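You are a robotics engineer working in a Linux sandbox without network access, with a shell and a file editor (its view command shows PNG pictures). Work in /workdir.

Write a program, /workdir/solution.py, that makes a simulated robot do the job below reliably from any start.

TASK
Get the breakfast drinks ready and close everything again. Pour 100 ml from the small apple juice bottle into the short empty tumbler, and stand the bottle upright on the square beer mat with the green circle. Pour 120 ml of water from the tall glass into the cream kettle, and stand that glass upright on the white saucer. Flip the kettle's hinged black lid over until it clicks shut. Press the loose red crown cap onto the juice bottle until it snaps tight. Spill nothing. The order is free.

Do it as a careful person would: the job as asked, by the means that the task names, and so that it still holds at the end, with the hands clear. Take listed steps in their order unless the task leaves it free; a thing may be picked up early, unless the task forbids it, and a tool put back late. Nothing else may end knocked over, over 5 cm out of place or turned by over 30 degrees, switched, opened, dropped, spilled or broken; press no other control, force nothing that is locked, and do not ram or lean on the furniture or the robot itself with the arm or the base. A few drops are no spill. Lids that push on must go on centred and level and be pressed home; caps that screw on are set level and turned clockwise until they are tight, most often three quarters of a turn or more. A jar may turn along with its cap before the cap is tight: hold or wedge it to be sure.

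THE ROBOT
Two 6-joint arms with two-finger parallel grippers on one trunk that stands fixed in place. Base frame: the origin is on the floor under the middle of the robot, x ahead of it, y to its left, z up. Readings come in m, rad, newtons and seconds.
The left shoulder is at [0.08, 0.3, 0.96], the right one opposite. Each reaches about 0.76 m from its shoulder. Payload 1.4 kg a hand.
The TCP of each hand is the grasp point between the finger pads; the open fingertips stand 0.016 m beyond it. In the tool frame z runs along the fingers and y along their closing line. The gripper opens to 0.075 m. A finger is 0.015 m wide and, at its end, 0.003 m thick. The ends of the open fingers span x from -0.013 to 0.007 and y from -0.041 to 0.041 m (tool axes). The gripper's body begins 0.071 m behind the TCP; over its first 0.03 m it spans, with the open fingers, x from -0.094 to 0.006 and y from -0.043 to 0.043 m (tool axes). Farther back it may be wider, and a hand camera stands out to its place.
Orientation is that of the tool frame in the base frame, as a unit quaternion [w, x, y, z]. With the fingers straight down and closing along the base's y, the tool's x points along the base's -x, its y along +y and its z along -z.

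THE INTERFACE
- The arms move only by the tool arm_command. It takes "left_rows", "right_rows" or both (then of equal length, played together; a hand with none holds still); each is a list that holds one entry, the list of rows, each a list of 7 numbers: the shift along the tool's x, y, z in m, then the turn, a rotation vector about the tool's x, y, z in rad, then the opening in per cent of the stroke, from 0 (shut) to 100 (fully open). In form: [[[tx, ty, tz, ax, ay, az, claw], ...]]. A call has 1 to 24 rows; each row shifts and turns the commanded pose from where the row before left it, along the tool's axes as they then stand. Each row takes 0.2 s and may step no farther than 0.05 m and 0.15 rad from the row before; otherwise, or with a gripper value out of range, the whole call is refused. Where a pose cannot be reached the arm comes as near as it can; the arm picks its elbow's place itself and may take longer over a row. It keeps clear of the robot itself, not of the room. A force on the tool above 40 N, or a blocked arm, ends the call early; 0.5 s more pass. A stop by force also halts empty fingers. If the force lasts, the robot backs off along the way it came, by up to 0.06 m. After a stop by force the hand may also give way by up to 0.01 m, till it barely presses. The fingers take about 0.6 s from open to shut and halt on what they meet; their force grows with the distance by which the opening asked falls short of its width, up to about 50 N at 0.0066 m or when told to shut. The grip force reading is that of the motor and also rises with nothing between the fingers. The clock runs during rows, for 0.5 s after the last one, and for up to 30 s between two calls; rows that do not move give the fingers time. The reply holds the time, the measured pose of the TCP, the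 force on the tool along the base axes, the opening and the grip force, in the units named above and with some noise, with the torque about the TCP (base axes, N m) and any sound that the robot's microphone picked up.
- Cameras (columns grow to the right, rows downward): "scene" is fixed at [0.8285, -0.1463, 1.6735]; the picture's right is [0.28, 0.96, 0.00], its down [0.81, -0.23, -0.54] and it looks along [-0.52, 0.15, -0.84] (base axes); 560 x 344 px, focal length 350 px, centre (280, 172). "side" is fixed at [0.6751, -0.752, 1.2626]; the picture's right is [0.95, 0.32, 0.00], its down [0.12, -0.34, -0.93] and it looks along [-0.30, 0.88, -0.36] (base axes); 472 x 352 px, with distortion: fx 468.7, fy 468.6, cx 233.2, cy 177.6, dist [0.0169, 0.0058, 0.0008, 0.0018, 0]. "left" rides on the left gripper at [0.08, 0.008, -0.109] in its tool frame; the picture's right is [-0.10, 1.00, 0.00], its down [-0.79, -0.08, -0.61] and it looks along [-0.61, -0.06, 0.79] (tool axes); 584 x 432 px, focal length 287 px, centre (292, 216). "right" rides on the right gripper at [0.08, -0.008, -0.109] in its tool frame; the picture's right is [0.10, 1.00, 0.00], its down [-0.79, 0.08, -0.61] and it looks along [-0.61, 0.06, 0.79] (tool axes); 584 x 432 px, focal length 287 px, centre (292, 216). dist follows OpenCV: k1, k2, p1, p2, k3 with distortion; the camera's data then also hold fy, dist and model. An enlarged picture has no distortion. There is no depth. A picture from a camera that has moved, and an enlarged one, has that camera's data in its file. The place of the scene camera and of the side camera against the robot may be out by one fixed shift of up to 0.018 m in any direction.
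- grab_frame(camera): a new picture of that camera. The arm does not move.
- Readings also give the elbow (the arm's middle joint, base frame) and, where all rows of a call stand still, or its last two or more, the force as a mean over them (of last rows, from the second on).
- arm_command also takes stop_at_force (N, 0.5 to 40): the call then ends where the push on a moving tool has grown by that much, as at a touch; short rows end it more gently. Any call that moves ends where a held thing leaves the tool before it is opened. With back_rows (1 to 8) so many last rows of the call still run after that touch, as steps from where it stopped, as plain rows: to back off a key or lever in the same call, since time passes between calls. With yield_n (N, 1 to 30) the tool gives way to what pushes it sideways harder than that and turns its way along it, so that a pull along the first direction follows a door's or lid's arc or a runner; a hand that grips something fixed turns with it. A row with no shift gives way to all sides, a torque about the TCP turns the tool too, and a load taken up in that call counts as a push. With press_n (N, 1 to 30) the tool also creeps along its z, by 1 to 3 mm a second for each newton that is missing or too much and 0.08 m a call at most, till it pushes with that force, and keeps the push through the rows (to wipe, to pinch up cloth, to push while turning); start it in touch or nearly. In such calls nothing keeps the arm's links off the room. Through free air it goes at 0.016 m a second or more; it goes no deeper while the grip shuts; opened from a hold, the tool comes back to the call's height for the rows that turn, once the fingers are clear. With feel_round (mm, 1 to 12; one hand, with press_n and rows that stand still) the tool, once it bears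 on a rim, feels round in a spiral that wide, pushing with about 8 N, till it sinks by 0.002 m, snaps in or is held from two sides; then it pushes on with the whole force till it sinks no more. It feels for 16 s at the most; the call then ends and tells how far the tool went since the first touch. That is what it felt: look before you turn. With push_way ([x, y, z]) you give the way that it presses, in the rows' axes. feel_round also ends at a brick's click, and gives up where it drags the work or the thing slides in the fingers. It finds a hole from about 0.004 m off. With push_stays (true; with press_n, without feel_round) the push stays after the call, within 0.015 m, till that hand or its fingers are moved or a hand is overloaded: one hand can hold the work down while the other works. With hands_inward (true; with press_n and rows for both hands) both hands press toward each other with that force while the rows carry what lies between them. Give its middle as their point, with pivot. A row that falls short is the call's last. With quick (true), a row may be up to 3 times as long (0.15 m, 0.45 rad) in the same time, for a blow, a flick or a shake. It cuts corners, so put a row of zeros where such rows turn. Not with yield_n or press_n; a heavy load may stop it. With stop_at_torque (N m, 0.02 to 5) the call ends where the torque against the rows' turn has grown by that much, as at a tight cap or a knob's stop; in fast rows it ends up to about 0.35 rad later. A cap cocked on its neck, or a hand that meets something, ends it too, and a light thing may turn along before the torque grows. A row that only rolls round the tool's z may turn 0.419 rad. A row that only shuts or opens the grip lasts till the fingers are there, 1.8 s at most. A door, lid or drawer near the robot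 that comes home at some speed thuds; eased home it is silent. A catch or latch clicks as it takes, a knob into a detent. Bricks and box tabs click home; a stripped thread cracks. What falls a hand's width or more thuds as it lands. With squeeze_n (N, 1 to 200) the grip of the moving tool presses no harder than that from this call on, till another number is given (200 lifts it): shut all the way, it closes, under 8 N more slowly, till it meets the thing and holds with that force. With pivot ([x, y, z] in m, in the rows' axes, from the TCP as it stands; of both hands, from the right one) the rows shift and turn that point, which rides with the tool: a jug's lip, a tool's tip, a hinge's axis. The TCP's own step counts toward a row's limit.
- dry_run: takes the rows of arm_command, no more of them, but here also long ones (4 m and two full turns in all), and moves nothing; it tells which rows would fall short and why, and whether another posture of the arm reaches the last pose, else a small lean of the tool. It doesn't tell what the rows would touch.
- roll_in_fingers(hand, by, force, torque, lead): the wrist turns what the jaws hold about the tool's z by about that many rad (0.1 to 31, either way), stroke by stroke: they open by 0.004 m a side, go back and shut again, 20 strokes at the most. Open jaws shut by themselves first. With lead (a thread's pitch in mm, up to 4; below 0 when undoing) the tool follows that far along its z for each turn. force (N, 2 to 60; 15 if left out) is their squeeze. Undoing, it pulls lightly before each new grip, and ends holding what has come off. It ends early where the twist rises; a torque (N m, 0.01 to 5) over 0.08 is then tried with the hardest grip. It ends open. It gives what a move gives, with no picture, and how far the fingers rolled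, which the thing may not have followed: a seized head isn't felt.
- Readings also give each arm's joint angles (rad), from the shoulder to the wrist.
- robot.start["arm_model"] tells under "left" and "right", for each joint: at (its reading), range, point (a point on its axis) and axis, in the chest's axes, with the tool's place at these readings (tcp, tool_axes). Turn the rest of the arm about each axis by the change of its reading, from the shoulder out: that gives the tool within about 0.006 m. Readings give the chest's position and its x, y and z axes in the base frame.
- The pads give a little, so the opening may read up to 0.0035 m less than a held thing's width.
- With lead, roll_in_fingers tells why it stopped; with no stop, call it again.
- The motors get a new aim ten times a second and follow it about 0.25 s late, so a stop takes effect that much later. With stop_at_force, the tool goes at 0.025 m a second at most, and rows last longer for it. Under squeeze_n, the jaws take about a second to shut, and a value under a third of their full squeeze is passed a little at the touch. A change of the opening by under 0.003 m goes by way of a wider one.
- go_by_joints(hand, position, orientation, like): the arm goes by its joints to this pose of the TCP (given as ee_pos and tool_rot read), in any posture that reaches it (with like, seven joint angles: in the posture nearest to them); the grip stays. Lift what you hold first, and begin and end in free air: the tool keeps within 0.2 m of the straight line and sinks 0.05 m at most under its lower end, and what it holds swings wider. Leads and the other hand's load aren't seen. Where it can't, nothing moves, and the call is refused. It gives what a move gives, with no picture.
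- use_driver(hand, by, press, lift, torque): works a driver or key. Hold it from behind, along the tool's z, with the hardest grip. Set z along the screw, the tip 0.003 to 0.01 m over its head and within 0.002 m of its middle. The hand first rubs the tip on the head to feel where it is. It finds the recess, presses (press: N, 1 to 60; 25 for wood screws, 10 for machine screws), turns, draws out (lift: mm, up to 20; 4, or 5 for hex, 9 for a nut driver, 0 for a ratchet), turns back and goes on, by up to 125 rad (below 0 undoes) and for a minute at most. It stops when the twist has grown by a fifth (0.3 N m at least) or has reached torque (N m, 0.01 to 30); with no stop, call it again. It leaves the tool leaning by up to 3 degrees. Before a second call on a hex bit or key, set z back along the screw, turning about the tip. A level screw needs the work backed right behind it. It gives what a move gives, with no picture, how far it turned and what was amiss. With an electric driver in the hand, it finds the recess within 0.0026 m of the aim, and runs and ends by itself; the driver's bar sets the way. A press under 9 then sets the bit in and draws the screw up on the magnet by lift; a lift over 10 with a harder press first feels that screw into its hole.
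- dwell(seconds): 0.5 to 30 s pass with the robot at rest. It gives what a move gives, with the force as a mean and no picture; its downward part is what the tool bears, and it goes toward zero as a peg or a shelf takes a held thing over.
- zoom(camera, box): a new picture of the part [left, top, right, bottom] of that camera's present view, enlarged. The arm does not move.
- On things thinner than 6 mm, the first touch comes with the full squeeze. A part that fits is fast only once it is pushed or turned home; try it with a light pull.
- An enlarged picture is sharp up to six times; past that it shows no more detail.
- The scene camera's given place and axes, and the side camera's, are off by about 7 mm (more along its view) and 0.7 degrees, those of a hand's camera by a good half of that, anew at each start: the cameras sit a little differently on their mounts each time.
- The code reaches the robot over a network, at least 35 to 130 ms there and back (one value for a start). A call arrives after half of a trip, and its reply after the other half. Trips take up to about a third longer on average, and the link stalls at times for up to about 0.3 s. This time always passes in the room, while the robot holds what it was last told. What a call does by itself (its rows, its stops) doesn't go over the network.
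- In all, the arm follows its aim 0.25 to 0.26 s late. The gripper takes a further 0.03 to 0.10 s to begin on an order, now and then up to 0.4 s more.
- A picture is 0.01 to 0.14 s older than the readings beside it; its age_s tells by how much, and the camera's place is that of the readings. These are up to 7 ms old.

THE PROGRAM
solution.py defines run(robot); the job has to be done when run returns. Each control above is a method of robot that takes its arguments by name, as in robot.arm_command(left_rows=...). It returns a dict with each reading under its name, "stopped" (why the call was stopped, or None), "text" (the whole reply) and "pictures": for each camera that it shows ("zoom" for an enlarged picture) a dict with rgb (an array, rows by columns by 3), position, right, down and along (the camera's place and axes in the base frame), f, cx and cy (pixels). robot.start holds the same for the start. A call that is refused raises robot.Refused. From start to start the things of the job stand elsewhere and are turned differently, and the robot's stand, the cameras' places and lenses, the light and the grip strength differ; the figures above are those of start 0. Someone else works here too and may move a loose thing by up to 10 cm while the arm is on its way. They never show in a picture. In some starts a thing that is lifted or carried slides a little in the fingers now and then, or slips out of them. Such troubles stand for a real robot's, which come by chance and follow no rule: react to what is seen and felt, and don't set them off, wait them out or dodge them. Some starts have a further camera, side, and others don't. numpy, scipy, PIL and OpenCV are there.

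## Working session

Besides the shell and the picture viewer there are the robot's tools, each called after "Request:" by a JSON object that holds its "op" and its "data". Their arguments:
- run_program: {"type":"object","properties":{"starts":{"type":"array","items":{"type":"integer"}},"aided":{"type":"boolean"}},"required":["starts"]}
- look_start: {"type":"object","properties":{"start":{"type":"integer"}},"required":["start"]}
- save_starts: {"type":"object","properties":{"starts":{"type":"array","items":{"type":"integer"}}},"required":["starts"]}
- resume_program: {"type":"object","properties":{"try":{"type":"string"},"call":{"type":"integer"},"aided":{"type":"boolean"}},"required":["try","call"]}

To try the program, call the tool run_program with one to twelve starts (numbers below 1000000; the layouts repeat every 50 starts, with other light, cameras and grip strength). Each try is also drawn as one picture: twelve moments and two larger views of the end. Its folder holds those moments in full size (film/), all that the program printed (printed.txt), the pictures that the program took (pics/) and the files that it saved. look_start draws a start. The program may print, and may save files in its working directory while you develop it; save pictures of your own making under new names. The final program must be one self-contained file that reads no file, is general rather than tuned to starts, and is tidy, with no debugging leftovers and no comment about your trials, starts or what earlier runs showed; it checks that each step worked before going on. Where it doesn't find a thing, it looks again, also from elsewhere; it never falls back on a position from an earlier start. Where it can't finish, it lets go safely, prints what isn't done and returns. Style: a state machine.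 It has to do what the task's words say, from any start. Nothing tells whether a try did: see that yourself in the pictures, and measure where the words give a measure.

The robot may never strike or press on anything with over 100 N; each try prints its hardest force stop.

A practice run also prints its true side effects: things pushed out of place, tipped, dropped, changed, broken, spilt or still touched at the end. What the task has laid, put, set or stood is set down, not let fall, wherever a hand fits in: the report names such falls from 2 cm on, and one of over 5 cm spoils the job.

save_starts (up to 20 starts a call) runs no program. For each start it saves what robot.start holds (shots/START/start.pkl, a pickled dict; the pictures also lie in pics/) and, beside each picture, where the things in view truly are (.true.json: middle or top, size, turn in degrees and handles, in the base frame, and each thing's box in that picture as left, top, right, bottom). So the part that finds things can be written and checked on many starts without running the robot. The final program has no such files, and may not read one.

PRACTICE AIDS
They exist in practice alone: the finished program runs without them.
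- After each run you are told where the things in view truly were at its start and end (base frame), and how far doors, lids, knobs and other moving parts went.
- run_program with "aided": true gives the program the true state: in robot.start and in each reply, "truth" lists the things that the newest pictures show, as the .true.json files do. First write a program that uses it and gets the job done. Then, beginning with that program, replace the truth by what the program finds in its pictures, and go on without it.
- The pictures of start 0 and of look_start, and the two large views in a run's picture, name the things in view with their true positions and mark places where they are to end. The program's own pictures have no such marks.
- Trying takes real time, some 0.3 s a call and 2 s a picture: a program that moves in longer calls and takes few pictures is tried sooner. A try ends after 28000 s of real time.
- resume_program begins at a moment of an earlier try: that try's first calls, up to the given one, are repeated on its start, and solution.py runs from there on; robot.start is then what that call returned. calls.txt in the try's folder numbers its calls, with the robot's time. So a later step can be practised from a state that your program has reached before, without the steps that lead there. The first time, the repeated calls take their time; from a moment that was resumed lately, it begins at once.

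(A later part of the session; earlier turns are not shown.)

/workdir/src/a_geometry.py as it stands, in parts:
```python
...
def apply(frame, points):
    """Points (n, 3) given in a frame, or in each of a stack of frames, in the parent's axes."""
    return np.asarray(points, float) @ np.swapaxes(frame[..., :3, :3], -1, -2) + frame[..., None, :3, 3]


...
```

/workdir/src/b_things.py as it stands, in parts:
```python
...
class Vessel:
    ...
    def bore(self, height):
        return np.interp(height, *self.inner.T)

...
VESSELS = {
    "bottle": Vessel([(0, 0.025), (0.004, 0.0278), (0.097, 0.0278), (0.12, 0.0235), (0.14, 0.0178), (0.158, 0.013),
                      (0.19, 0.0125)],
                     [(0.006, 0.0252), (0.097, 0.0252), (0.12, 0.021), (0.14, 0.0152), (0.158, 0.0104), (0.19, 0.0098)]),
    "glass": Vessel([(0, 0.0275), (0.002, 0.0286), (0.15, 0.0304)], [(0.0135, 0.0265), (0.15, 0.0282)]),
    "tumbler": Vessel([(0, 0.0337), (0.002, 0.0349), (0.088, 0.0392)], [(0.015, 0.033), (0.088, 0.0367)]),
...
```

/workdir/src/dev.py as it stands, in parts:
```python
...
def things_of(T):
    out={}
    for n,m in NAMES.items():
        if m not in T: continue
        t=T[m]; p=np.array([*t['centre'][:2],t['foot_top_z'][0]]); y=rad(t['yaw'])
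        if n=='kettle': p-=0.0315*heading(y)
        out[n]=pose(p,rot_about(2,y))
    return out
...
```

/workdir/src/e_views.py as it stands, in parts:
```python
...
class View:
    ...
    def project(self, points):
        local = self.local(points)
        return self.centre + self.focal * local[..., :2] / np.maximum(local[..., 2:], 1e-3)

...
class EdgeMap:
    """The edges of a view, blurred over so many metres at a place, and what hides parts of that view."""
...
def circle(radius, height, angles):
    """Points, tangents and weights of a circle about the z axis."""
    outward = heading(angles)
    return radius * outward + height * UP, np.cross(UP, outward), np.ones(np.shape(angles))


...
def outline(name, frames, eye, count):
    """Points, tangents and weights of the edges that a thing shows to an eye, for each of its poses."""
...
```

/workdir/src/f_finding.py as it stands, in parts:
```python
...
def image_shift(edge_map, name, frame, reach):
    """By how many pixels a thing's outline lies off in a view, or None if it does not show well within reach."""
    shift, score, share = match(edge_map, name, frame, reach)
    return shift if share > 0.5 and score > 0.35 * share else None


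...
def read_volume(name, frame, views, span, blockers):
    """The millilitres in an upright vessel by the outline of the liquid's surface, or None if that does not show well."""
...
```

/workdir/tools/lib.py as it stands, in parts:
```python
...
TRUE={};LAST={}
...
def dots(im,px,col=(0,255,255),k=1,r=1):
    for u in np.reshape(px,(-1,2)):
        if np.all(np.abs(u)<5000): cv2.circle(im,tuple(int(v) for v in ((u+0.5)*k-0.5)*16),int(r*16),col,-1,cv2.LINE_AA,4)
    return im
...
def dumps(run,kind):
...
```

```bash
cd /workdir && sed -n 260,500p src/h_job.py; cat src/ref.py; cat src/exp14.py; cat /tmp/p2.py
```

```text
        former_grip = arm.grip
        table.check_grip(arm)
        if drink.unmeasured:
            drink.peak = np.arccos((self.pour.vessel_pose(drink.peak) @ np.linalg.inv(former_grip) @ arm.grip)[2, 2])
            self.measure(lookouts=0)
        return self.carry_to_stand if drink.unmeasured or not drink.wanting else self.carry_to_receiver

    def tip(self, raised):
        arm, drink = self.arm, self.drink
        for tool in self.pouring_tools(np.linspace(raised, drink.ready_tilt, 4)[1:]):
            arm.hop(tool)
        say('   before ready: tool err', mm(arm.tool[:3, 3] - arm.goal[:3, 3]), 'tilt miss %.2f' % np.degrees(np.arccos((arm.tool @ arm.grip)[2, 2]) - drink.ready_tilt))
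        arm.settle(0.0, 1)
        arm.settle(0.005, 2)
        say('   ready: tool err', mm(arm.tool[:3, 3] - arm.goal[:3, 3]), 'tilt miss %.2f' % np.degrees(np.arccos((arm.tool @ arm.grip)[2, 2]) - drink.ready_tilt), 'true err', true_error(drink.vessel, self.table.pose_of(drink.vessel), True))
        say('      hand', dump('hand', name=drink.vessel, views=[self.table.whole_view(arm.hand)], first=arm.tool @ arm.first_grip, tool=arm.tool, width=arm.width))
        drink.peak, drink.pulses = drink.next_peak(), drink.pulses + 1
        outflow = drink.outflow(drink.peak, drink.tilt_error)
        say('   PULSE', drink.vessel, 'peak %.2f error %.2f expect %.1f from %.1f' % (np.degrees(drink.peak), np.degrees(drink.tilt_error), outflow[-1], drink.content - drink.poured))
        arm.send(arm.aims_for(self.pouring_tools(drink.tilts(drink.peak)), arm.weight - 0.0098 * outflow))

    def measure(self, lookouts):
        """Reads how much has been poured: juice in the tumbler; water by what is left, as the kettle is opaque."""
        drink = self.drink
        expected = drink.poured + drink.outflow(drink.peak, drink.tilt_error)[-1]
        span = np.array([max(drink.poured - 10, expected - 55), expected + 55])
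        self.arm.rest(1.0)
        if drink.receiver == "tumbler":
            poured = self.table.gauge(drink.receiver, span, lookouts)
        else:
            left = self.table.gauge(drink.vessel, drink.content - span[::-1], lookouts)
            poured = None if left is None else drink.content - left
        if poured is not None:
            drink.learn(poured)
            say('   POURED', drink.vessel, '%.1f (expected %.1f) error now %.2f' % (poured, expected, np.degrees(drink.tilt_error)))

    def hover_over(self, place, without=(), least_merit=-np.inf):
        """Carries the vessel to above a place from which the hand can get away."""
        arm, table = self.arm, self.table
        tool, way_out, merit = plan_stand(table.space(arm.hand, without), arm.held, place, arm.grip)
        say('   stand plan', mm([merit]))
        if merit < least_merit:
            raise Trouble(f"no room to set the {arm.held} down")
        table.travel(arm, shifted(tool, HOVER * UP))
        arm.way_out = way_out

    def carry_to_stand(self):
        arm, table, drink = self.arm, self.table, self.drink
        table.review()
        self.hover_over(table.seat(drink.stand), [drink.stand], 2 * LEAST_MERIT)
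        table.check_grip(arm)
        if drink.unmeasured:
            self.measure(lookouts=2)
        if drink.wanting and not drink.unmeasured:
            return self.carry_to_receiver
        if table.confirm(drink.stand):
            return self.carry_to_stand
        self.set_down(table.seat(drink.stand))
        return self.clear_hands

    def take_cap(self):
        table = self.table
        table.review(["cap", "bottle"])
        merit, hand, grip = plan_capping(table)
        say('   cap plan', hand, mm([merit]), 'pitch %.0f' % np.degrees(np.arccos(-grip[2, 2])))
        if merit < 0:
            raise Trouble("no room to handle the cap")
        arm = self.arm = self.arms[hand]
        tool = plan_cap(table.space(hand, ["cap"]), table.place("cap"), grip)[0]
        if not self.reach_for("cap", tool, 0.05 * UP, CAP_OPENING):
            return self.clear_hands
        tool = shifted(tool, self.centre_on_cap())
        arm.follow([tool], speed=0.03)
        self.grasp("cap", grip)
        self.find_cap_in_hand([0.008, 0.005, 0])
        arm.follow([shifted(tool, 0.05 * UP)], speed=0.06)
        arm.way_out, self.presses = None, 0
        return self.carry_cap

    def centre_on_cap(self):
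        """Moves the open fingers to over where the hand's own camera shows the cap; returns that shift."""
        arm, table = self.arm, self.table
        frame, agreement, _ = table.locate("cap", table.close_views("cap", [arm.hand]), table.place("cap"), (0.012, 0.012))
        shift = frame[:3, 3] - table.place("cap")
        if agreement < 0.5 or np.linalg.norm(shift) < 0.004:
            return np.zeros(3)
        table.note("cap", frame)
        arm.follow([shifted(arm.goal, shift)], speed=0.03)
        arm.settle()
        return shift

    def find_cap_in_hand(self, reach):
        arm, held = self.arm, self.table.pose_of("cap")
        views = self.table.views_round([arm.hand], held[:3, 3], 0.035)
        for view in views:
            view.robot_balls = NO_BALLS
        frame, agreement, _ = fit(views, partial(outline, "cap"), held, [*reach, 0, 0, 0], finest=0.0002)
        say('      cap in hand', dump('cap', views=views, held=held, reach=reach, tool=arm.tool, frame=frame), mm((np.linalg.inv(held) @ frame)[:3, 3]), 'q %.2f' % agreement, 'grip', mm((np.linalg.inv(arm.tool) @ frame)[:3, 3]), 'err', true_error('cap', frame, True))
        if agreement < 0.4:
            raise Trouble("the cap does not sit well in the fingers")
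        arm.grip = np.linalg.inv(arm.tool) @ frame

    def carry_cap(self):
        arm, table = self.arm, self.table
        mouth = table.place("bottle") + VESSELS["bottle"].height * UP
        tool, merit = plan_cap(table.space(arm.hand, ["bottle"]), mouth, arm.grip)
        if merit < 0:
            raise Trouble("no room to set the cap on")
        table.travel(arm, shifted(tool, 0.045 * UP))
        arm.settle()
        if table.confirm("bottle"):
            return self.carry_cap
        self.mouth = mouth
        self.find_cap_in_hand([0, 0.002, 0.005])
        return self.aim_cap

    def aim_cap(self):
        """Brings the cap over the mouth. The hand's camera sees both, so its own errors cancel."""
        arm, table = self.arm, self.table
        for height, reach in ((0.032, 0.01), (0.022, 0.003)):
            self.lower_cap(height)
            views = table.views_round([arm.hand], self.mouth, 0.035)
            cap = np.array([[*table.pose_of("cap")[:3, 3] + CAP_HEIGHT / 2 * UP, CAP_RADIUS + 0.001]])
            frame, agreement, seen = fit(views, mouth_ring, pose(self.mouth), [reach, reach, 0, 0, 0, 0], cap, 0.0002)
            say('      mouth', dump('mouth', views=views, before=self.mouth, frame=frame, cap=table.pose_of('cap'), tool=arm.tool), mm(frame[:3, 3] - self.mouth), 'q %.2f seen %.2f' % (agreement, seen), 'err', true_error('bottle', frame), 'cap err', true_error('cap', table.pose_of('cap'), True))
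            if agreement < 0.45:
                table.doubted.add("bottle")
                raise Trouble("the bottle's mouth is not to be seen")
            self.mouth = frame[:3, 3]
        self.mouth = self.mouth + CAP_NUDGES[self.presses] * table.pose_of("cap")[:3, 0]
        for height in (0.014, 0.009, 0.005):
            self.lower_cap(height)
        for _ in range(4):
            if self.lower_cap(0.003) < 0.0005:
                break
        return self.press_cap

    def lower_cap(self, height):
        """Takes the cap to a height over the mouth; returns how far to the side of it that leaves the cap."""
        arm = self.arm
        arm.rebase()
        arm.follow([shifted(arm.goal, self.mouth + height * UP - self.table.pose_of("cap")[:3, 3])], speed=0.02)
        say('      lower', height, 'model', mm(self.table.pose_of('cap')[:3, 3] - self.mouth), 'true cap-mouth', cap_offset())
        return np.linalg.norm((self.table.pose_of("cap")[:3, 3] - self.mouth)[:2])

    def press_cap(self):
        """Presses harder and harder till the cap snaps. If it met the mouth at another height than thought, it was aimed
        amiss; then it is pressed only lightly, and aimed anew with that height."""
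        arm, table = self.arm, self.table
        arm.heard, arm.way_out = "", 0.04 * UP
        self.lower_cap(-0.006)
        touch = table.pose_of("cap")[:3, 3]
        for force in PRESSES:
            arm.follow([arm.goal], weight=-force)
            moved = table.pose_of("cap")[:3, 3] - touch
            say('      press', force, 'model', mm(moved), 'true cap-mouth', cap_offset())
            amiss = force >= 8 and abs(touch[2] - self.mouth[2]) > 0.0012 and moved[2] > -0.003
            if "snap" in arm.heard or amiss or np.linalg.norm(moved[:2]) > 0.006:
                break
        arm.follow([arm.goal], weight=0.0)
        if "snap" in arm.heard:
            arm.held = None
            arm.open_to(CAP_OPENING)
            arm.relax()
            say('   capped', cap_offset())
            return self.done()
        self.mouth, self.presses = np.r_[self.mouth[:2], touch[2]], self.presses + 1
        arm.follow([shifted(arm.goal, 0.048 * UP)], speed=0.04)
        if self.presses == len(CAP_NUDGES):
            raise Trouble("the cap does not snap on")
        self.find_cap_in_hand([0.004, 0.002, 0])
        return self.aim_cap

    def shut_lid(self):
        table = self.table
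        table.review(["kettle"])
        kettle = table.things["kettle"]
        options = [(*plan_lid(table.space(hand, ["lid"]), kettle), arm) for hand, arm in self.arms.items()]
        choice, merit, arm = max(options, key=lambda option: option[1])
        say('   lid plan', arm.hand, mm([o[1] for o in options]))
        if merit < -0.01:
            raise Trouble("no room to shut the lid")
        self.arm, arm.opening = arm, 0.0
        table.travel(arm, lid_stroke(kettle, choice, LID_BEHIND))
        arm.settle(0.003, 1)
        if table.confirm("kettle"):
            return self.clear_hands
        arm.heard, angle = "", LID_BEHIND
        for lower, force in ((rad(40), 0), (rad(15), 0), (0, 0), (0, 4), (0, 10)):
            arm.follow(lid_stroke(kettle, choice[None], np.linspace(angle, lower, 12)), speed=0.06, weight=-force)
            arm.rest()
            angle = lower
            if "click" in arm.heard:
                break
        arm.follow([arm.goal], weight=0.0)
        arm.follow(lid_stroke(kettle, choice[None], np.linspace(angle, rad(70), 8)), speed=0.1)
        if "click" not in arm.heard:
            raise Trouble("the lid did not click")
        table.lid_angle = 0.0
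        return self.done()

    def recover(self):
        """Lets go safely of whatever is held, so that its part can be tried again."""
        arm, table = self.arm, self.table
        if self.troubles[self.part] > MOST_TROUBLES:
            table.doubted.clear()
        if arm.held and arm.slipped and (arm.width < 0.004 or (arm.held in VESSELS and arm.borne < arm.weight / 2)):
            self.let_go(self.source[2])
        elif arm.held in VESSELS:
            if arm.width < arm.first_width - NARROWING:
                heights, radii = VESSELS[arm.held].outer[:1:-1].T
                slide = np.interp(arm.width / 2 + 0.001, radii, heights) - np.linalg.inv(arm.grip)[2, 3]
                arm.grip = arm.grip @ pose(-slide * UP)
            self.put_back()
        elif arm.held:
            arm.follow([shifted(arm.goal, 0.03 * UP)], speed=0.05, weight=0.0)
            table.travel(arm, shifted(plan_cap(table.space(arm.hand), self.source, arm.grip)[0], 0.05 * UP))
            arm.way_out = 0.05 * UP
            self.set_down(self.source)
        return self.clear_hands

    def put_back(self):
        """Stands the vessel where it was taken from, or on its stand if there is no way back."""
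        place = self.source
        try:
            self.hover_over(place, least_merit=2 * LEAST_MERIT)
        except Trouble:
            place = self.table.seat(self.drink.stand)
            self.hover_over(place, [self.drink.stand])
        self.set_down(place)

    def finish(self):
        print("Not done: " + ", ".join(self.to_do) if self.to_do else "All done.")
        for drink in self.drinks.values():
            print(f"Poured {drink.poured:.0f} ml of {drink.amount} ml into the {drink.receiver}.")


def run(robot):
    robot = Rec(robot)
    Job(robot).run()


_finish=Job.finish
def finish(self):
    T=self.table
    for name,d in (('tumbler',self.drinks['bottle']),('glass',self.drinks['glass'])):
        former=[]; views=T.close_views(name,['scene'])
        try:
            for _ in range(2):
                a=T.post_lookout(name,0,former)
                if a: views+=T.close_views(name,[a.hand]); T.park(a)
        except Trouble as t: say('ref trouble',t)
        say('FINAL',name,dump('final',name=name,views=views,frame=T.things[name],blockers=T.blockers(name),content=d.content,poured=d.poured))
    return _finish(self)
Job.finish=finish


def run(robot):
    arm=Arm(robot,'right'); arm.opening=0.0
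    d=Drink("glass", "kettle", "saucer", 120, 90, rad(54), rad(85),content=193.3)
    K=np.array([0.590,-0.181,TABLE_Z])
    P=Pour(d,K,np.array([rad(88),rad(-89),0.1571,-0.0045,-0.0033,0]))
    arm.hold('glass',np.linalg.inv(arm.tool)@P.vessel_pose(np.array(d.ready_tilt))); arm.weight=d.weight
    arm.aim=arm.aims_for(arm.goal[None],[arm.weight])[0]
    P=Pour(d,K,np.array([rad(88),rad(TURN),GAP,-0.018,-0.0033,0]))
    tools=lambda t:P.vessel_pose(rad(np.array(t,float)))@np.linalg.inv(arm.grip)
    arm.follow(tools([54]),speed=0.05,spin=0.2)
    def z(n=1):
        for _ in range(n): robot.zoom(camera='scene',box=[151,137,334,292])
    def go(t): arm.send(arm.aims_for(tools(t),[arm.weight]*len(t)))
    SCRIPT(go,z,arm)
    arm.follow(tools(np.linspace(42,0,12)),speed=0.1,spin=0.4)
    robot.zoom(camera='scene',box=[116,121,248,252]); robot.zoom(camera='scene',box=[177,163,356,342])
TURN,GAP=-70,0.15
def SCRIPT(go,z,arm):
    def look():
        arm.rest(1.0); robot.zoom(camera='scene',box=[116,121,248,252]); robot.zoom(camera='scene',box=[177,163,356,342])
    robot=arm.robot
    go(np.interp(np.arange(1,24),[0,12,18,23],[54,77.8,77.8,42])); z()
    go(np.linspace(42,0,12)[1:]); look(); go(np.linspace(0,60,14)[1:]); go([63,65,66]); arm.rest(0.5)
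    go(np.interp(np.arange(1,24),[0,12,18,23],[66,80.2,80.2,42])); z()
__name__='x'
exec(open('/workdir/tools/plantest.py').read())
def stream_room(P,grip,tilt,width):
    vp=P.vessel_pose(np.asarray(tilt)); balls=hand_balls(2*P.vessel.radius)
    lip=(vp[...,:3,:3]@(P.vessel.mouth*heading(-P.turn)+P.vessel.height*UP)[...,None])[...,0]+vp[...,:3,3]
    rel=(apply(vp@np.linalg.inv(grip),balls[:,:3])-lip[...,None,:])@rot_about(2,P.way)
    return (np.linalg.norm(np.stack([np.minimum(rel[...,0],0),rel[...,1],np.maximum(rel[...,2],0)],-1),axis=-1)-balls[:,3]).min(-1)-width
def lowest(space,drink,place,grip,t0,t1):
    ready, most = drink.ready_tilt, drink.most_tilt
    tilts = np.array([0, ready - Pour.LOWERING, 0, ready / 3, 2 * ready / 3, ready, (ready + most) / 2, most])
    drooping = np.arange(len(tilts)) < 2
    balls, load = hand_balls(2 * VESSELS[drink.vessel].radius), balls_in_hand(drink.vessel, grip)
    def merit_of(choices):
        tools = Pour(drink, place, choices[:, None]).vessel_pose(tilts) @ np.linalg.inv(grip)
        joints, slack = space.chain.solve(tools[:, 2:])
        at=np.degrees(np.abs(choices[:,1]))
        good = (slack.min(1) > 0) & (np.abs(np.diff(joints, axis=1)).max((1, 2)) < 1.2)&(at>=t0)&(at<=t1)
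        room = np.full(len(choices), -0.2)
        room[good] = (space.room(shifted(tools[good], -DROOP * drooping[:, None] * UP), balls, load) + 0.02 * drooping).min(1)
        return 10*np.minimum(room-0.014,0)-choices[:,2]-0.3*np.hypot(choices[:,3],choices[:,4])
    best=(-9,None)
    for s in (-1,1):
        lo,hi=sorted([s*rad(t0),s*rad(t1)])
        c,m=search(merit_of,[-np.pi,lo,0.015,-0.005,-0.02,-0.8],[np.pi,hi,0.18,0.005,0.02,0.8],1500)
        if m>best[0]: best=(m,c)
    return best
if sys.argv[1]=='s':
    J,T=setup(0)
    for name in GRIPS:
        d=J.drinks[name]
        for p,h in GRIPS[name]+[(0,0.12),(17,0.109)]:
            g=side_grip(rad(p),h)
            print(name,p,h,[int(1e3*stream_room(Pour(d,np.zeros(3),np.array([0,rad(t),0.05,0,0,0])),g,d.most_tilt-rad(8),0)) for t in (100,90,80,70,60,45)])
    sys.exit()
for n in range(int(sys.argv[1]),35,2):
    J,T=setup(n); d=J.drinks['glass']; name='glass'; K=T.things['kettle']
    line='%2d K%s yaw%4.0f'%(n,K[:2,3],np.degrees(bearing(K[:3,0]))%360)
    for hand in SIDE:
        free, at_stand = T.space(hand, [name]), T.space(hand, [name, d.stand])
        E=np.array([[plan_stand(free,name,T.place(name),side_grip(rad(p),h))[2],plan_stand(at_stand,name,T.seat(d.stand),side_grip(rad(p),h))[2]] for p,h in ((10,0.11),(20,0.08),(35,0.1))])
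        line+=' |%s %s'%(hand[0],' '.join('%3d/%3d'%tuple(np.clip(e*1e3,-99,99)) for e in E))
        for t0,t1 in ((85,95),(55,70),(0,45)):
            m,c=lowest(free,d,T.place('kettle'),side_grip(rad(10),0.11),t0,t1)
            line+=' g%3d%s'%(c[2]*1e3,'!' if m<-c[2]-0.02 else ' ')
    print(line,flush=True)
```

```bash
cd /workdir && cat tools/lg; cat tools/plantest.py; cat tools/lib.py | head -60; grep -n "STATE\|TROUBLE\|POURED\|PULSE\|plan\|standing\|grip " runs/020_start9/out.txt | cut -c1-170
```

```text
#!/bin/bash
# lg RUN FROM TO [exclude-regex]
awk -v a=$2 -v b=$3 '{n=substr($1,2)+0; if(n>=a && n<=b) print}' /workdir/runs/$1/out.txt | grep -v "\['stops so far: [0-9]*'\]" | grep -v "${4:-XXXX}" | sed 's/   */ /g' | cut -c1-${W:-190}
exec(open('/workdir/tools/lib.py').read())
class Fake:
    def __init__(s,n): s.start=start(n)
def setup(n):
    J=Job(Fake(n)); T=J.table
    for h,a in J.arms.items(): a.motors=PARKED[h]; a.goal=a.tool; a.width=a.opening=0.0
    for k,f in things_of(truth(n)).items(): f[2,3]=TABLE_Z; T.note(k,f)
    return J,T
def leg(T,h,a,b,balls,load=NO_BALLS):
    sp=T.space(h); p=sp.route(a,b,balls,load)
    return 'NONE' if p is None else '%d'%(sp.room(p,balls,load).min()*1e3)
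if __name__=='__main__':
  for n in range(int(sys.argv[1]),35,int(sys.argv[2])):
    t0=time.time(); J,T=setup(n); J.order_parts(); line='%2d'%n
    for part in J.to_do[1:]:
        if part in J.drinks:
            d=J.drinks[part]; m,h,g=plan_transfer(T,d); park=J.arms[h].goal
            t1,a1,m1=plan_stand(T.space(h,[part]),part,T.place(part),g); r=[leg(T,h,park,shifted(t1,a1),hand_balls())]; T.things.pop(part)
            P=plan_pour(T.space(h),d,T.place(d.receiver),g); m2=P.merit; up=(P.vessel_pose(np.zeros(1))@np.linalg.inv(g))[0]
            t3,a3,m3=plan_stand(T.space(h,[d.stand]),part,T.seat(d.stand),g); hb,ld=hand_balls(0.06),balls_in_hand(part,g)
            r+=[leg(T,h,shifted(t1,HOVER*UP),up,hb,ld),leg(T,h,up,shifted(t3,HOVER*UP),hb,ld)]; T.note(part,pose(T.seat(d.stand))); r.append(leg(T,h,shifted(t3,a3),park,hand_balls()))
            line+=' | %s%s p%2.0f %2.0f %2.0f %2.0f t%4.0f g%3.0f [%s]'%(part[0],h[0],np.degrees(np.arcsin(-g[2,2])),m1*1e3,m2*1e3,m3*1e3,np.degrees(P.turn),P.gap*1e3,' '.join(r))
        elif part=='cap':
            m,h,g=plan_capping(T); (t1,m1),(t2,m2)=plan_cap(T.space(h,['cap']),T.place('cap'),g),plan_cap(T.space(h,['cap','bottle']),T.place('bottle')+0.19*UP,g); park=J.arms[h].goal; hb=hand_balls(0.05)
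            r=[leg(T,h,park,shifted(t1,0.05*UP),hb)]; T.things.pop('cap'); r+=[leg(T,h,shifted(t1,0.05*UP),shifted(t2,0.045*UP),hb),leg(T,h,shifted(t2,0.04*UP),park,hb)]
            line+=' | c%s p%2.0f %2.0f %2.0f [%s]'%(h[0],np.degrees(np.arccos(-g[2,2])),m1*1e3,m2*1e3,' '.join(r))
        else:
            K=T.things['kettle']; c,m,h=max([(*plan_lid(T.space(h,['lid']),K),h) for h in SIDE],key=lambda x:x[1]); park=J.arms[h].goal
            r=[leg(T,h,park,lid_stroke(K,c,LID_BEHIND),hand_balls(0))]; T.lid_angle=0.0; r.append(leg(T,h,lid_stroke(K,c,rad(70)),park,hand_balls(0)))
            line+=' | l%s %2.0f [%s]'%(h[0],m*1e3,' '.join(r))
    print(line,'%.0fs'%(time.time()-t0),flush=True)
import sys,os; sys.path.insert(0,'/workdir/tools')
from runio import load,pics
from mont import mont
from truth import truth,start
import pickle,glob,time
for _f in os.environ.get('MODS','a_geometry b_things c_planning d_arm e_views f_finding g_table h_job').split():
    exec(compile(open('/workdir/src/%s.py'%_f).read(),_f,'exec'))
np.set_printoptions(precision=2,suppress=True,linewidth=220)
_d=open('/workdir/src/dev.py').read()
exec(_d[_d.index('NAMES='):_d.index('#END')])
def say(*a): pass
TRUE={};LAST={}
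def rd(r,h):
    w,x,y,z=r[h+'_tool_rot']; return pose(r[h+'_ee_pos'],Rotation.from_quat([x,y,z,w]).as_matrix())
def dots(im,px,col=(0,255,255),k=1,r=1):
    for u in np.reshape(px,(-1,2)):
        if np.all(np.abs(u)<5000): cv2.circle(im,tuple(int(v) for v in ((u+0.5)*k-0.5)*16),int(r*16),col,-1,cv2.LINE_AA,4)
    return im
def survey_views(run):
    P=pics(run); V=[]; st=load(run)[0][2]
    for p in P:
        if p['i']==0: continue
        v=View(p['cam'],p); v.zoomed=p['zoom']; v.state=p['state']
        if v.name in SIDE:
            r=rd(p['state'],v.name); v.joints=Chain(v.name).joints(r); v.on_tool=np.linalg.inv(r)@v.given
        B=[]
        for h in SIDE:
            c,r=Chain(h).balls(Chain(h).joints(rd(p['state'],h)),hand_balls(p['state'][h+'_width'])); B.append(np.column_stack([c,r]))
        v.robot_balls=np.vstack(B); V.append(v)
    return V,{h:Chain(h).joints(rd(st,h)) for h in SIDE}
def dumps(run,kind):
    f='/workdir/runs/%s/dump.pkl'%run
    if not os.path.exists(f): return
    from PIL import Image
    L=load(run); fh=open(f,'rb')
    while True:
        try: e=pickle.load(fh)
        except Exception: break
        if e['kind']!=kind: continue
        V=[]
        for d in e['views']:
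            v=View.__new__(View); vars(v).update(d); P=L[v.index][2]['pictures']; p=P.get('zoom') or P[v.name]
            v.rgb=np.array(Image.open(p['file']).convert('RGB')); V.append(v)
        e['views']=V; e['run']=run; TRUE.clear(); TRUE.update(e['truth']); yield e
1:[0] STATE withdraw survey t 0.0
2:[4] STATE survey survey t 7.8
12:[37] STATE clear_hands survey t 51.1
13:[37] STATE choose survey t 51.1
14:[37] STATE check_drink glass t 51.1
23:[41]    standing off by [226.9] true [-103.8, -204.8]
24:[41] STATE take_vessel glass t 51.1
27:[42]    plan glass right [31.6] [4.9, 0.0, 109.1] pitch 10
38:[63] STATE lift_vessel glass t 100.4
44:[70]       grip glass  swing 0 slide 0 q 0.38 seen 0.35 err [-1.4, -1.0, -0.5, 'tilt 0.2/1']
45:[70] STATE carry_to_receiver glass t 104.4
52:[73]    pour plan [31.3] way/turn [-81.  91.] [59.0, 1.0, -11.2]
53:[74] STATE pour_pulse glass t 108.6
61:[83]    PULSE glass peak 76.04 error 0.00 expect 90.0 from 198.7
63:[87]       grip glass  swing 2 slide 0 q 0.54 seen 0.50 err [-4.2, -1.2, -0.7, 'tilt 2.0/1']
65:[89] STATE carry_to_stand glass t 125.4
72:[92]    stand plan [32.8]
74:[95]       grip glass  swing 0 slide 0 q 0.56 seen 0.32 err [-0.4, -4.1, -1.7, 'tilt 0.2/1']
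78:[100]    POURED glass 103.6 (expected 90.0) error now 1.25
79:[100] STATE carry_to_receiver glass t 141.0
86:[103]    pour plan [31.3] way/turn [-81.  91.] [59.0, 1.0, -11.2]
87:[104] STATE pour_pulse glass t 144.8
95:[112]    PULSE glass peak 77.20 error 1.25 expect 16.3 from 95.1
97:[116]       grip glass  swing 0 slide 0 q 0.59 seen 0.48 err [-3.5, -0.7, -0.2, 'tilt 0.4/1']
99:[118] STATE carry_to_stand glass t 160.9
106:[121]    stand plan [32.8]
108:[124]       grip glass  swing 0 slide 0 q 0.56 seen 0.30 err [-2.0, -5.1, -0.6, 'tilt 0.4/1']
121:[149] STATE clear_hands glass t 209.0
122:[151] STATE choose glass t 215.0
123:[151] STATE check_drink glass t 215.0
133:[157]    POURED glass 109.9 (expected 119.9) error now 0.67
134:[157]    standing off by [1.7] true [-3.8, -4.2]
135:[157] STATE take_vessel glass t 217.3
138:[158]    plan glass right [-42.7] [4.9, 0.0, 109.1] pitch 10
139:[158] TROUBLE Trouble('no room to handle the glass') 
140:[158] STATE recover glass t 217.3
141:[158] STATE clear_hands glass t 217.3
142:[158] STATE choose glass t 217.3
143:[158] STATE check_drink glass t 217.3
152:[162]    standing off by [1.7] true [-3.8, -4.2]
153:[162] STATE take_vessel glass t 217.3
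156:[163]    plan glass right [-42.7] [4.9, 0.0, 109.1] pitch 10
157:[163] TROUBLE Trouble('no room to handle the glass') 
158:[163] STATE recover glass t 217.3
159:[163] STATE clear_hands glass t 217.3
160:[163] STATE choose glass t 217.3
161:[163] STATE check_drink glass t 217.3
170:[167]    standing off by [1.7] true [-3.8, -4.2]
171:[167] STATE take_vessel glass t 217.3
174:[168]    plan glass right [-42.7] [4.9, 0.0, 109.1] pitch 10
175:[168] TROUBLE Trouble('no room to handle the glass') 
176:[168] STATE recover glass t 217.3
177:[168] STATE clear_hands glass t 217.3
178:[168] STATE choose glass t 217.3
179:[168] STATE check_drink bottle t 217.3
188:[172]    standing off by [313.8] true [-177.7, 259.7]
189:[172] STATE take_vessel bottle t 217.3
192:[173]    plan bottle left [25.3] [4.7, 0.0, 80.2] pitch 21
199:[184] STATE lift_vessel bottle t 249.4
205:[191]       grip bottle  swing 0 slide 0 q 0.56 seen 0.82 err [-0.7, 3.6, -0.6, 'tilt 0.2/1']
206:[191] STATE carry_to_receiver bottle t 253.3
213:[194]    pour plan [30.2] way/turn [-85.  90.] [67.6, 3.3, -5.0]
214:[195] STATE pour_pulse bottle t 259.7
222:[203]    PULSE bottle peak 86.75 error 0.00 expect 72.0 from 219.9
224:[207]       grip bottle  swing 0 slide 0 q 0.57 seen 0.73 err [-2.2, 1.1, -1.5, 'tilt 0.8/1']
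226:[209]    POURED bottle 70.5 (expected 72.0) error now -0.10
227:[209] STATE carry_to_receiver bottle t 277.3
234:[212]    pour plan [30.2] way/turn [-85.  90.] [67.6, 3.3, -5.0]
235:[213] STATE pour_pulse bottle t 278.9
243:[221]    PULSE bottle peak 88.04 error -0.10 expect 29.4 from 149.3
245:[225]       grip bottle  swing 0 slide 0 q 0.49 seen 0.73 err [-2.8, 1.1, -1.1, 'tilt 1.0/2']
247:[227]    POURED bottle 93.5 (expected 99.9) error now -0.34
248:[227] STATE carry_to_receiver bottle t 296.1
255:[230]    pour plan [30.2] way/turn [-85.  90.] [67.6, 3.3, -5.0]
256:[231] STATE pour_pulse bottle t 297.5
264:[240]    PULSE bottle peak 87.18 error -0.34 expect 6.3 from 126.4
266:[244]       grip bottle  swing -2 slide 0 q 0.53 seen 0.72 err [-1.5, 1.9, -0.3, 'tilt 2.2/1']
268:[246]    POURED bottle 98.1 (expected 99.8) error now -0.44
269:[246] STATE carry_to_stand bottle t 315.5
276:[249]    stand plan [20.2]
278:[252]       grip bottle  swing -2 slide 0 q 0.58 seen 0.83 err [-1.2, 0.4, -1.3, 'tilt 0.3/1']
282:[261] STATE clear_hands bottle t 327.4
283:[263] STATE choose bottle t 333.1
284:[263] STATE check_drink bottle t 333.1
293:[267]    standing off by [1.3] true [-2.7, -0.3]
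294:[267] STATE clear_hands bottle t 333.1
295:[267] STATE choose bottle t 333.1
296:[267] STATE take_cap cap t 333.1
307:[272]    cap plan left [31.5] pitch 12
314:[283]       cap in hand  [-0.2, 0.4, -0.0] q 0.66 grip [-1.4, 0.4, 15.6] err [1.1, -0.3, 0.0, 'tilt 0.0/1']
315:[284] STATE carry_cap cap t 346.3
318:[289]       cap in hand  [0.0, -0.4, 0.4] q 0.84 grip [-1.5, -0.0, 15.2] err [3.2, -0.4, -0.7, 'tilt 0.1/1']
319:[289] STATE aim_cap cap t 349.8
331:[300] STATE press_cap cap t 360.1
337:[308]       cap in hand  [-0.4, 0.2, -0.0] q 0.83 grip [-1.1, 0.2, 15.1] err [3.1, 1.0, 0.0, 'tilt 0.5/2']
338:[308] STATE aim_cap cap t 372.2
350:[319] STATE press_cap cap t 381.9
356:[327]       cap in hand  [0.2, -0.4, 0.0] q 0.83 grip [-1.3, -0.2, 15.1] err [2.1, -1.8, -0.6, 'tilt 1.0/2']
357:[327] STATE aim_cap cap t 393.8
369:[338] STATE press_cap cap t 403.2
381:[350] STATE clear_hands cap t 423.1
382:[352] STATE choose cap t 427.7
383:[352] STATE check_drink bottle t 427.7
392:[356]    standing off by [1.3] true [-2.7, 0.7]
393:[356] STATE clear_hands bottle t 427.7
394:[356] STATE choose bottle t 427.7
395:[356] STATE check_drink glass t 427.7
404:[360]    standing off by [1.7] true [-3.8, -4.2]
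405:[360] STATE take_vessel glass t 427.7
408:[361]    plan glass right [-42.7] [4.9, 0.0, 109.1] pitch 10
409:[361] TROUBLE Trouble('no room to handle the glass') 
410:[361] STATE recover glass t 427.7
411:[361] STATE clear_hands glass t 427.7
412:[361] STATE choose glass t 427.7
413:[361] STATE check_drink glass t 427.7
422:[365]    standing off by [1.7] true [-3.8, -4.2]
423:[365] STATE take_vessel glass t 427.7
426:[366]    plan glass right [-42.7] [4.9, 0.0, 109.1] pitch 10
427:[366] TROUBLE Trouble('no room to handle the glass') 
428:[366] STATE recover glass t 427.7
429:[366] STATE clear_hands glass t 427.7
430:[366] STATE choose glass t 427.7
431:[366] STATE check_drink glass t 427.7
440:[370]    standing off by [1.7] true [-3.8, -4.2]
441:[370] STATE take_vessel glass t 427.7
444:[371]    plan glass right [-42.7] [4.9, 0.0, 109.1] pitch 10
445:[371] TROUBLE Trouble('no room to handle the glass') 
446:[371] STATE recover glass t 427.7
447:[371] STATE clear_hands glass t 427.7
448:[371] STATE choose glass t 427.7
449:[371] STATE finish glass t 427.7
```

```bash
cd /workdir && cat tools/final_levels.py; export OMP_NUM_THREADS=1; python3 tools/final_levels.py '020_*'; grep -h "level glass\|level bottle" runs/0{18,19,20}_*/out.txt | awk '{n=substr($1,2)+0; if(n<45) print}' | cut -c1-120 | sort -k3,3 | awk '{print $3,$4,$5,$6,$7,$8,$9,$10,$11,$12,$13,$14}' | column -c 200
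```

```text
exec(open('/workdir/tools/lib.py').read())
import re
def dump(*a,**k): pass
for p in sorted(glob.glob('/workdir/runs/'+sys.argv[1])):
    run=os.path.basename(p); txt=open(p+'/out.txt').read(); out=run+' '
    got={n:re.findall(r'POURED %s ([\d.]+)'%n,txt) for n in ('bottle','glass')}; c0={n:re.findall(r'PULSE %s .* from ([\d.]+)'%n,txt) for n in got}
    last={}
    for e in dumps(run,'locate'):
        if e['reach'][0]==0.035 and e['name'] in ('tumbler','bottle','glass'): last[e['name']]=(e,things_of(TRUE))
    for name,src in (('tumbler','bottle'),('bottle','bottle'),('glass','glass')):
        if not got[src]: continue
        e,T=last[name]
        def say(*a): global line; line=a[-1]
        read_volume(name,T[name],e['views'],(30,160),e['blockers']); w=line.split(); v=float(w[1])
        out+='| %s told %s now %.1f q%s r%s '%(name[0],got[src][-1],v if name=='tumbler' else float(c0[src][0])-v,w[4],w[-1])
        if name=='tumbler': d=e['views'][0].camera[:3,3]-T[name][:3,3]; out+='zen %.0f '%np.degrees(np.arctan2(np.hypot(*d[:2]),d[2]))
    print(out)
020_start1 | t told 103.7 now 88.9 q0.73 r0.68 zen 38 | b told 103.7 now 102.6 q0.41 r0.79 | g told 116.0 now 116.5 q0.76 r0.66 
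020_start17 | t told 99.0 now 99.0 q0.64 r0.66 zen 35 | b told 99.0 now 104.2 q0.47 r0.50 | g told 114.9 now 114.9 q0.77 r0.58 
020_start20 | t told 100.0 now 98.1 q0.80 r0.83 zen 12 | b told 100.0 now 60.6 q0.46 r0.71 | g told 121.7 now 118.8 q0.75 r0.58 
020_start22 | t told 100.9 now 102.8 q0.61 r0.68 zen 43 | b told 100.9 now 111.0 q0.55 r0.42 | g told 118.3 now 118.3 q0.75 r0.67 
020_start26 | t told 96.3 now 98.1 q0.67 r0.71 zen 44 | b told 96.3 now 102.0 q0.37 r0.56 | g told 123.4 now 121.6 q0.73 r0.49 
020_start29 | t told 100.9 now 100.0 q0.58 r0.48 zen 49 | b told 100.9 now 114.3 q0.51 r0.77 | g told 123.4 now 123.9 q0.76 r0.47 
020_start3 | t told 102.8 now 100.9 q0.72 r0.63 zen 42 | b told 102.8 now 101.0 q0.35 r0.79 | g told 115.4 now 118.2 q0.76 r0.82 
020_start34 | t told 101.8 now 100.9 q0.66 r0.37 zen 49 | b told 101.8 now 112.2 q0.45 r0.60 | g told 116.5 now 117.1 q0.76 r0.48 
020_start5 | t told 103.7 now 101.8 q0.65 r0.59 zen 32 | b told 103.7 now 112.8 q0.47 r0.67 | g told 117.1 now 118.8 q0.82 r0.32 
020_start9 | t told 98.1 now 96.3 q0.76 r0.61 zen 46 | b told 98.1 now 104.2 q0.39 r0.87 | g told 109.9 now 108.8 q0.70 r0.68 bash: column: command not found
```

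```bash
cd /workdir && export OMP_NUM_THREADS=1; cat > /tmp/f1.py <<'E'
exec(open('/workdir/tools/lib.py').read())
import re
def dump(*a,**k): pass
for p in sorted(glob.glob('/workdir/runs/'+sys.argv[1])):
    run=os.path.basename(p); out=run+' '
    for e in dumps(run,'final'):
        name=e['name']; T=things_of(TRUE)
        def say(*a): global line; line=a[-1]
        out+='| %s told %.1f c %.1f:'%(name[0],e['poured'],e['content'])
        for v in e['views']:
            r=read_volume(name,e['frame'],[v],(30,160),e['blockers']); w=line.split(); val=float(w[1])
            d=v.camera[:3,3]-e['frame'][:3,3]
            out+=' %s%.1f%s(z%.0f)'%(v.name[0],val if name=='tumbler' else e['content']-val,'' if r else '?',np.degrees(np.arctan2(np.hypot(*d[:2]),d[2])))
    print(out)
E
python3 /tmp/f1.py '020_*'; for r in runs/0{18,19,20}_*; do echo -n "$(basename $r) "; grep -h "level glass\|level bottle" $r/out.txt | head -4 | awk '{n=substr($1,2)+0; if(n<50) printf "%s %s %s %s q%s r%s | ", $3,$4,$(NF-8),$(NF-7),$(NF-4),$NF}'; echo; done
```

```text
020_start1 | t told 103.7 c 216.3: s96.3(z37) r93.5(z37) l94.4(z37)| g told 116.0 c 193.9: s116.5(z27) r122.8(z34) l113.7(z34)
020_start17 | t told 99.0 c 215.9: s99.0(z35) l92.6(z38) r97.2(z42)| g told 114.9 c 194.5: s114.9(z33) l113.2(z34) r113.2(z34)
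020_start20 | t told 100.0 c 217.7: s100.0(z13) l78.8(z37) l68.7(z38)| g told 121.7 c 193.9: s118.8(z33) r116.0(z35) l116.0(z34)
020_start22 | t told 100.9 c 217.7: s101.8(z43) l93.5(z37) l99.0(z37)| g told 118.3 c 193.9: s118.3(z37) r118.3(z33) l122.2(z33)
020_start26 | t told 96.3 c 217.7: s96.3(z44) l89.8(z38) r90.7(z39)| g told 123.4 c 193.3: s121.1(z38) r122.8(z34) l124.5(z35)
020_start29 | t told 100.9 c 217.0: s100.0(z49) l103.7(z37) l98.1(z37)| g told 123.4 c 193.3: s123.9(z43) r130.1(z34) l128.4(z34)
020_start3 | t told 102.8 c 216.7: s100.9(z42) l92.6(z37) l90.7(z38)| g told 115.4 c 192.7: s119.9?(z29) l121.6(z34) r115.9(z34)
020_start34 | t told 101.8 c 217.4: s100.9(z49) l99.0(z37) r102.8(z39)| g told 116.5 c 193.3: s117.7(z43) l118.8(z35) r115.9(z35)
020_start5 | t told 103.7 c 217.0: s102.8(z32) l106.5(z37) r105.6(z39)| g told 117.1 c 193.9: s118.8(z54) l119.4?(z34) r113.7(z34)
020_start9 | t told 98.1 c 219.9: s98.1(z46) l86.1(z36) r87.9(z42)| g told 109.9 c 198.7: s108.8(z29) l116.8(z33) r107.6(z35)
018_start1 bottle ['scene'] 0.1173 216.3 q0.67 r0.65 | glass ['scene'] 0.0980 193.9 q0.78 r0.53 | 
018_start12 bottle ['scene'] 0.1175 216.7 q0.65 r0.34 | glass ['scene'] 0.0983 194.5 q0.68 r0.43 | 
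018_start15 bottle ['scene'] 0.1163 214.8 q0.56 r0.55 | glass ['scene'] 0.0978 193.3 q0.79 r0.66 | 
018_start17 bottle ['scene'] 0.1170 215.9 q0.62 r0.49 | glass ['scene'] 0.0980 193.9 q0.82 r0.52 | 
018_start18 bottle ['scene'] 0.1188 218.5 q0.42 r0.56 | bottle ['scene', 0.1185 218.1 q0.46 r0.57 | glass ['scene'] 0.0980 193.9 q0.72 r0.19 | 
018_start2 bottle ['scene'] 0.1178 217.0 q0.60 r0.35 | glass ['scene'] 0.0975 192.7 q0.75 r0.40 | 
018_start22 bottle ['scene'] 0.1175 216.7 q0.66 r0.31 | glass ['scene'] 0.0973 192.1 q0.61 r0.44 | 
018_start26 bottle ['scene'] 0.1183 217.7 q0.67 r0.57 | glass ['scene'] 0.0975 192.7 q0.70 r0.39 | 
018_start3 bottle ['scene'] 0.1173 216.3 q0.62 r0.49 | glass ['scene'] 0.0975 192.7 q0.76 r0.60 | 
018_start34 bottle ['scene'] 0.1185 218.1 q0.60 r0.34 | glass ['scene'] 0.0980 193.9 q0.79 r0.31 | 
018_start6 bottle ['scene'] 0.1180 217.4 q0.63 r0.38 | glass ['scene'] 0.0978 193.3 q0.71 r0.34 | 
018_start9 bottle ['scene'] 0.1168 215.6 q0.67 r0.61 | glass ['scene'] 0.1000 198.7 q0.80 r0.60 | 
019_start0 bottle ['scene'] 0.1155 213.7 q0.50 r0.58 | glass ['scene'] 0.0978 193.3 q0.81 r0.82 | 
019_start16 bottle ['scene'] 0.1170 215.9 q0.63 r0.43 | glass ['scene'] 0.0968 190.9 q0.63 r0.79 | 
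019_start20 bottle ['scene'] 0.1155 213.7 q0.51 r0.98 | bottle ['scene', 0.1168 215.6 q0.46 r0.66 | glass ['scene'] 0.0980 193.9 q0.80 r0.66 | 
019_start23 bottle ['scene'] 0.1175 216.7 q0.66 r0.42 | glass ['scene'] 0.0980 193.9 q0.75 r0.50 | 
019_start3 bottle ['scene'] 0.1178 217.0 q0.61 r0.46 | glass ['scene'] 0.0975 192.7 q0.75 r0.61 | 
019_start5 bottle ['scene'] 0.1180 217.4 q0.67 r0.37 | glass ['scene'] 0.0978 193.3 q0.80 r0.23 | 
019_start6 bottle ['scene'] 0.1175 216.7 q0.64 r0.39 | glass ['scene'] 0.0978 193.3 q0.73 r0.31 | 
019_start7 bottle ['scene'] 0.1178 217.0 q0.57 r0.64 | glass ['scene'] 0.0983 194.5 q0.75 r0.35 | 
020_start1 bottle ['scene'] 0.1173 216.3 q0.68 r0.64 | glass ['scene'] 0.0980 193.9 q0.78 r0.54 | 
020_start17 bottle ['scene'] 0.1170 215.9 q0.62 r0.51 | glass ['scene'] 0.0983 194.5 q0.82 r0.53 | 
020_start20 bottle ['scene'] 0.1150 213.0 q0.52 r0.95 | bottle ['scene', 0.1178 217.0 q0.43 r0.78 | bottle ['scene', 0.1183 217.7 q0.47 r0.66 | glass ['scene'] 0.0980 193.9 q0.80 r0.65 | 
020_start22 bottle ['scene'] 0.1183 217.7 q0.66 r0.31 | glass ['scene'] 0.0980 193.9 q0.72 r0.49 | 
020_start26 bottle ['scene'] 0.1183 217.7 q0.66 r0.57 | glass ['scene'] 0.0978 193.3 q0.66 r0.45 | 
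020_start29 bottle ['scene'] 0.1178 217.0 q0.62 r0.44 | glass ['scene'] 0.0978 193.3 q0.78 r0.36 | 
020_start3 bottle ['scene'] 0.1175 216.7 q0.62 r0.46 | glass ['scene'] 0.0975 192.7 q0.76 r0.60 | 
020_start34 bottle ['scene'] 0.1180 217.4 q0.57 r0.32 | glass ['scene'] 0.0978 193.3 q0.74 r0.37 | 
020_start5 bottle ['scene'] 0.1178 217.0 q0.67 r0.34 | glass ['scene'] 0.0980 193.9 q0.80 r0.28 | 
020_start9 bottle ['scene'] 0.1198 219.9 q0.62 r0.67 | glass ['scene'] 0.1000 198.7 q0.79 r0.64 | 
```

```bash
cd /workdir && ls runs/020_start29 && grep -ril "spil" runs --include=*.txt --include=*.json | head; cat runs/020_start29/printed.txt; tail -5 runs/020_start29/calls.txt; ls runs | tr '\n' ' '
```

```text
calls.txt
dump.pkl
film
film.png
log.pkl
out.txt
pics
printed.txt
solution.py
All done.
Poured 101 ml of 100 ml into the tumbler.
Poured 123 ml of 120 ml into the kettle.
302 384.4 s arm_command
303 387.7 s arm_command
304 387.8 s zoom
305 391.1 s arm_command
306 394.3 s arm_command
003_start0 004_start0 005_start0 005_start2 005_start7 006_start1 006_start11 006_start5 007_start10 007_start7 007_start8 008_start0 008_start1 008_start10 008_start2 008_start7 008_start8 009_start1 010_start1 010_start10 010_start8 011_start7 011_start8 012_start1 012_start10 012_start20 013_start1 013_start20 013_start26 014_start0 014_start10 014_start2 014_start26 014_start7 015_start0 015_start1 015_start10 015_start11 015_start2 015_start3 015_start4 015_start5 015_start6 015_start7 015_start8 015_start9 016_start1 016_start10 016_start8 017_start0 017_start1 017_start10 017_start18 017_start21 017_start4 017_start5 017_start7 018_start1 018_start12 018_start15 018_start17 018_start18 018_start2 018_start22 018_start26 018_start3 018_start34 018_start6 018_start9 019_start0 019_start16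 019_start20 019_start23 019_start3 019_start5 019_start6 019_start7 020_start1 020_start17 020_start20 020_start22 020_start26 020_start29 020_start3 020_start34 020_start5 020_start9 021_start29 022_start5 023_start5 024_start29 025_start29 
```

```bash
cd /workdir && export OMP_NUM_THREADS=1; cat > /tmp/f2.py <<'E'
exec(open('/workdir/tools/lib.py').read())
from PIL import Image
def dump(*a,**k): pass
rows=[]
for run in sys.argv[2:]:
    for e in dumps(run,'final'):
        if e['name']!=sys.argv[1]: continue
        name=e['name']; ims=[]
        def say(*a): global line; line=a[-1]
        for v in e['views']:
            read_volume(name,e['frame'],[v],(30,160),e['blockers']); w=line.split(); lv=float(w[0])
            sh=image_shift(EdgeMap(v,e['frame'][:3,3],0.0004,e['blockers']),name,e['frame'],0.01)
            k=500/v.size[1]; im=cv2.resize(v.rgb,None,fx=k,fy=k,interpolation=cv2.INTER_CUBIC)
            if sh is not None:
                dots(im,v.project(outline(name,e['frame'],v.camera[:3,3],24)[0])+sh,(0,255,255),k,1.2)
                dots(im,v.project(apply(e['frame'],circle(VESSELS[name].bore(lv),lv,np.arange(24)*np.pi/12)[0]))+sh,(255,0,0),k,1.2)
            cv2.putText(im,'%s %s %s'%(run,v.name,w[1]),(5,20),0,0.6,(0,0,255),2)
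            ims.append(cv2.resize(im,(500,500)) if abs(im.shape[1]-500)<30 else np.pad(im,((0,0),(0,max(0,500-im.shape[1])),(0,0)))[:500,:500])
        rows.append(np.hstack(ims+[np.zeros((500,500,3),np.uint8)]*(3-len(ims))))
Image.fromarray(np.vstack(rows)).save('/workdir/view/m.png')
E
python3 /tmp/f2.py tumbler 020_start20 020_start9
```

```text
(no output)
```

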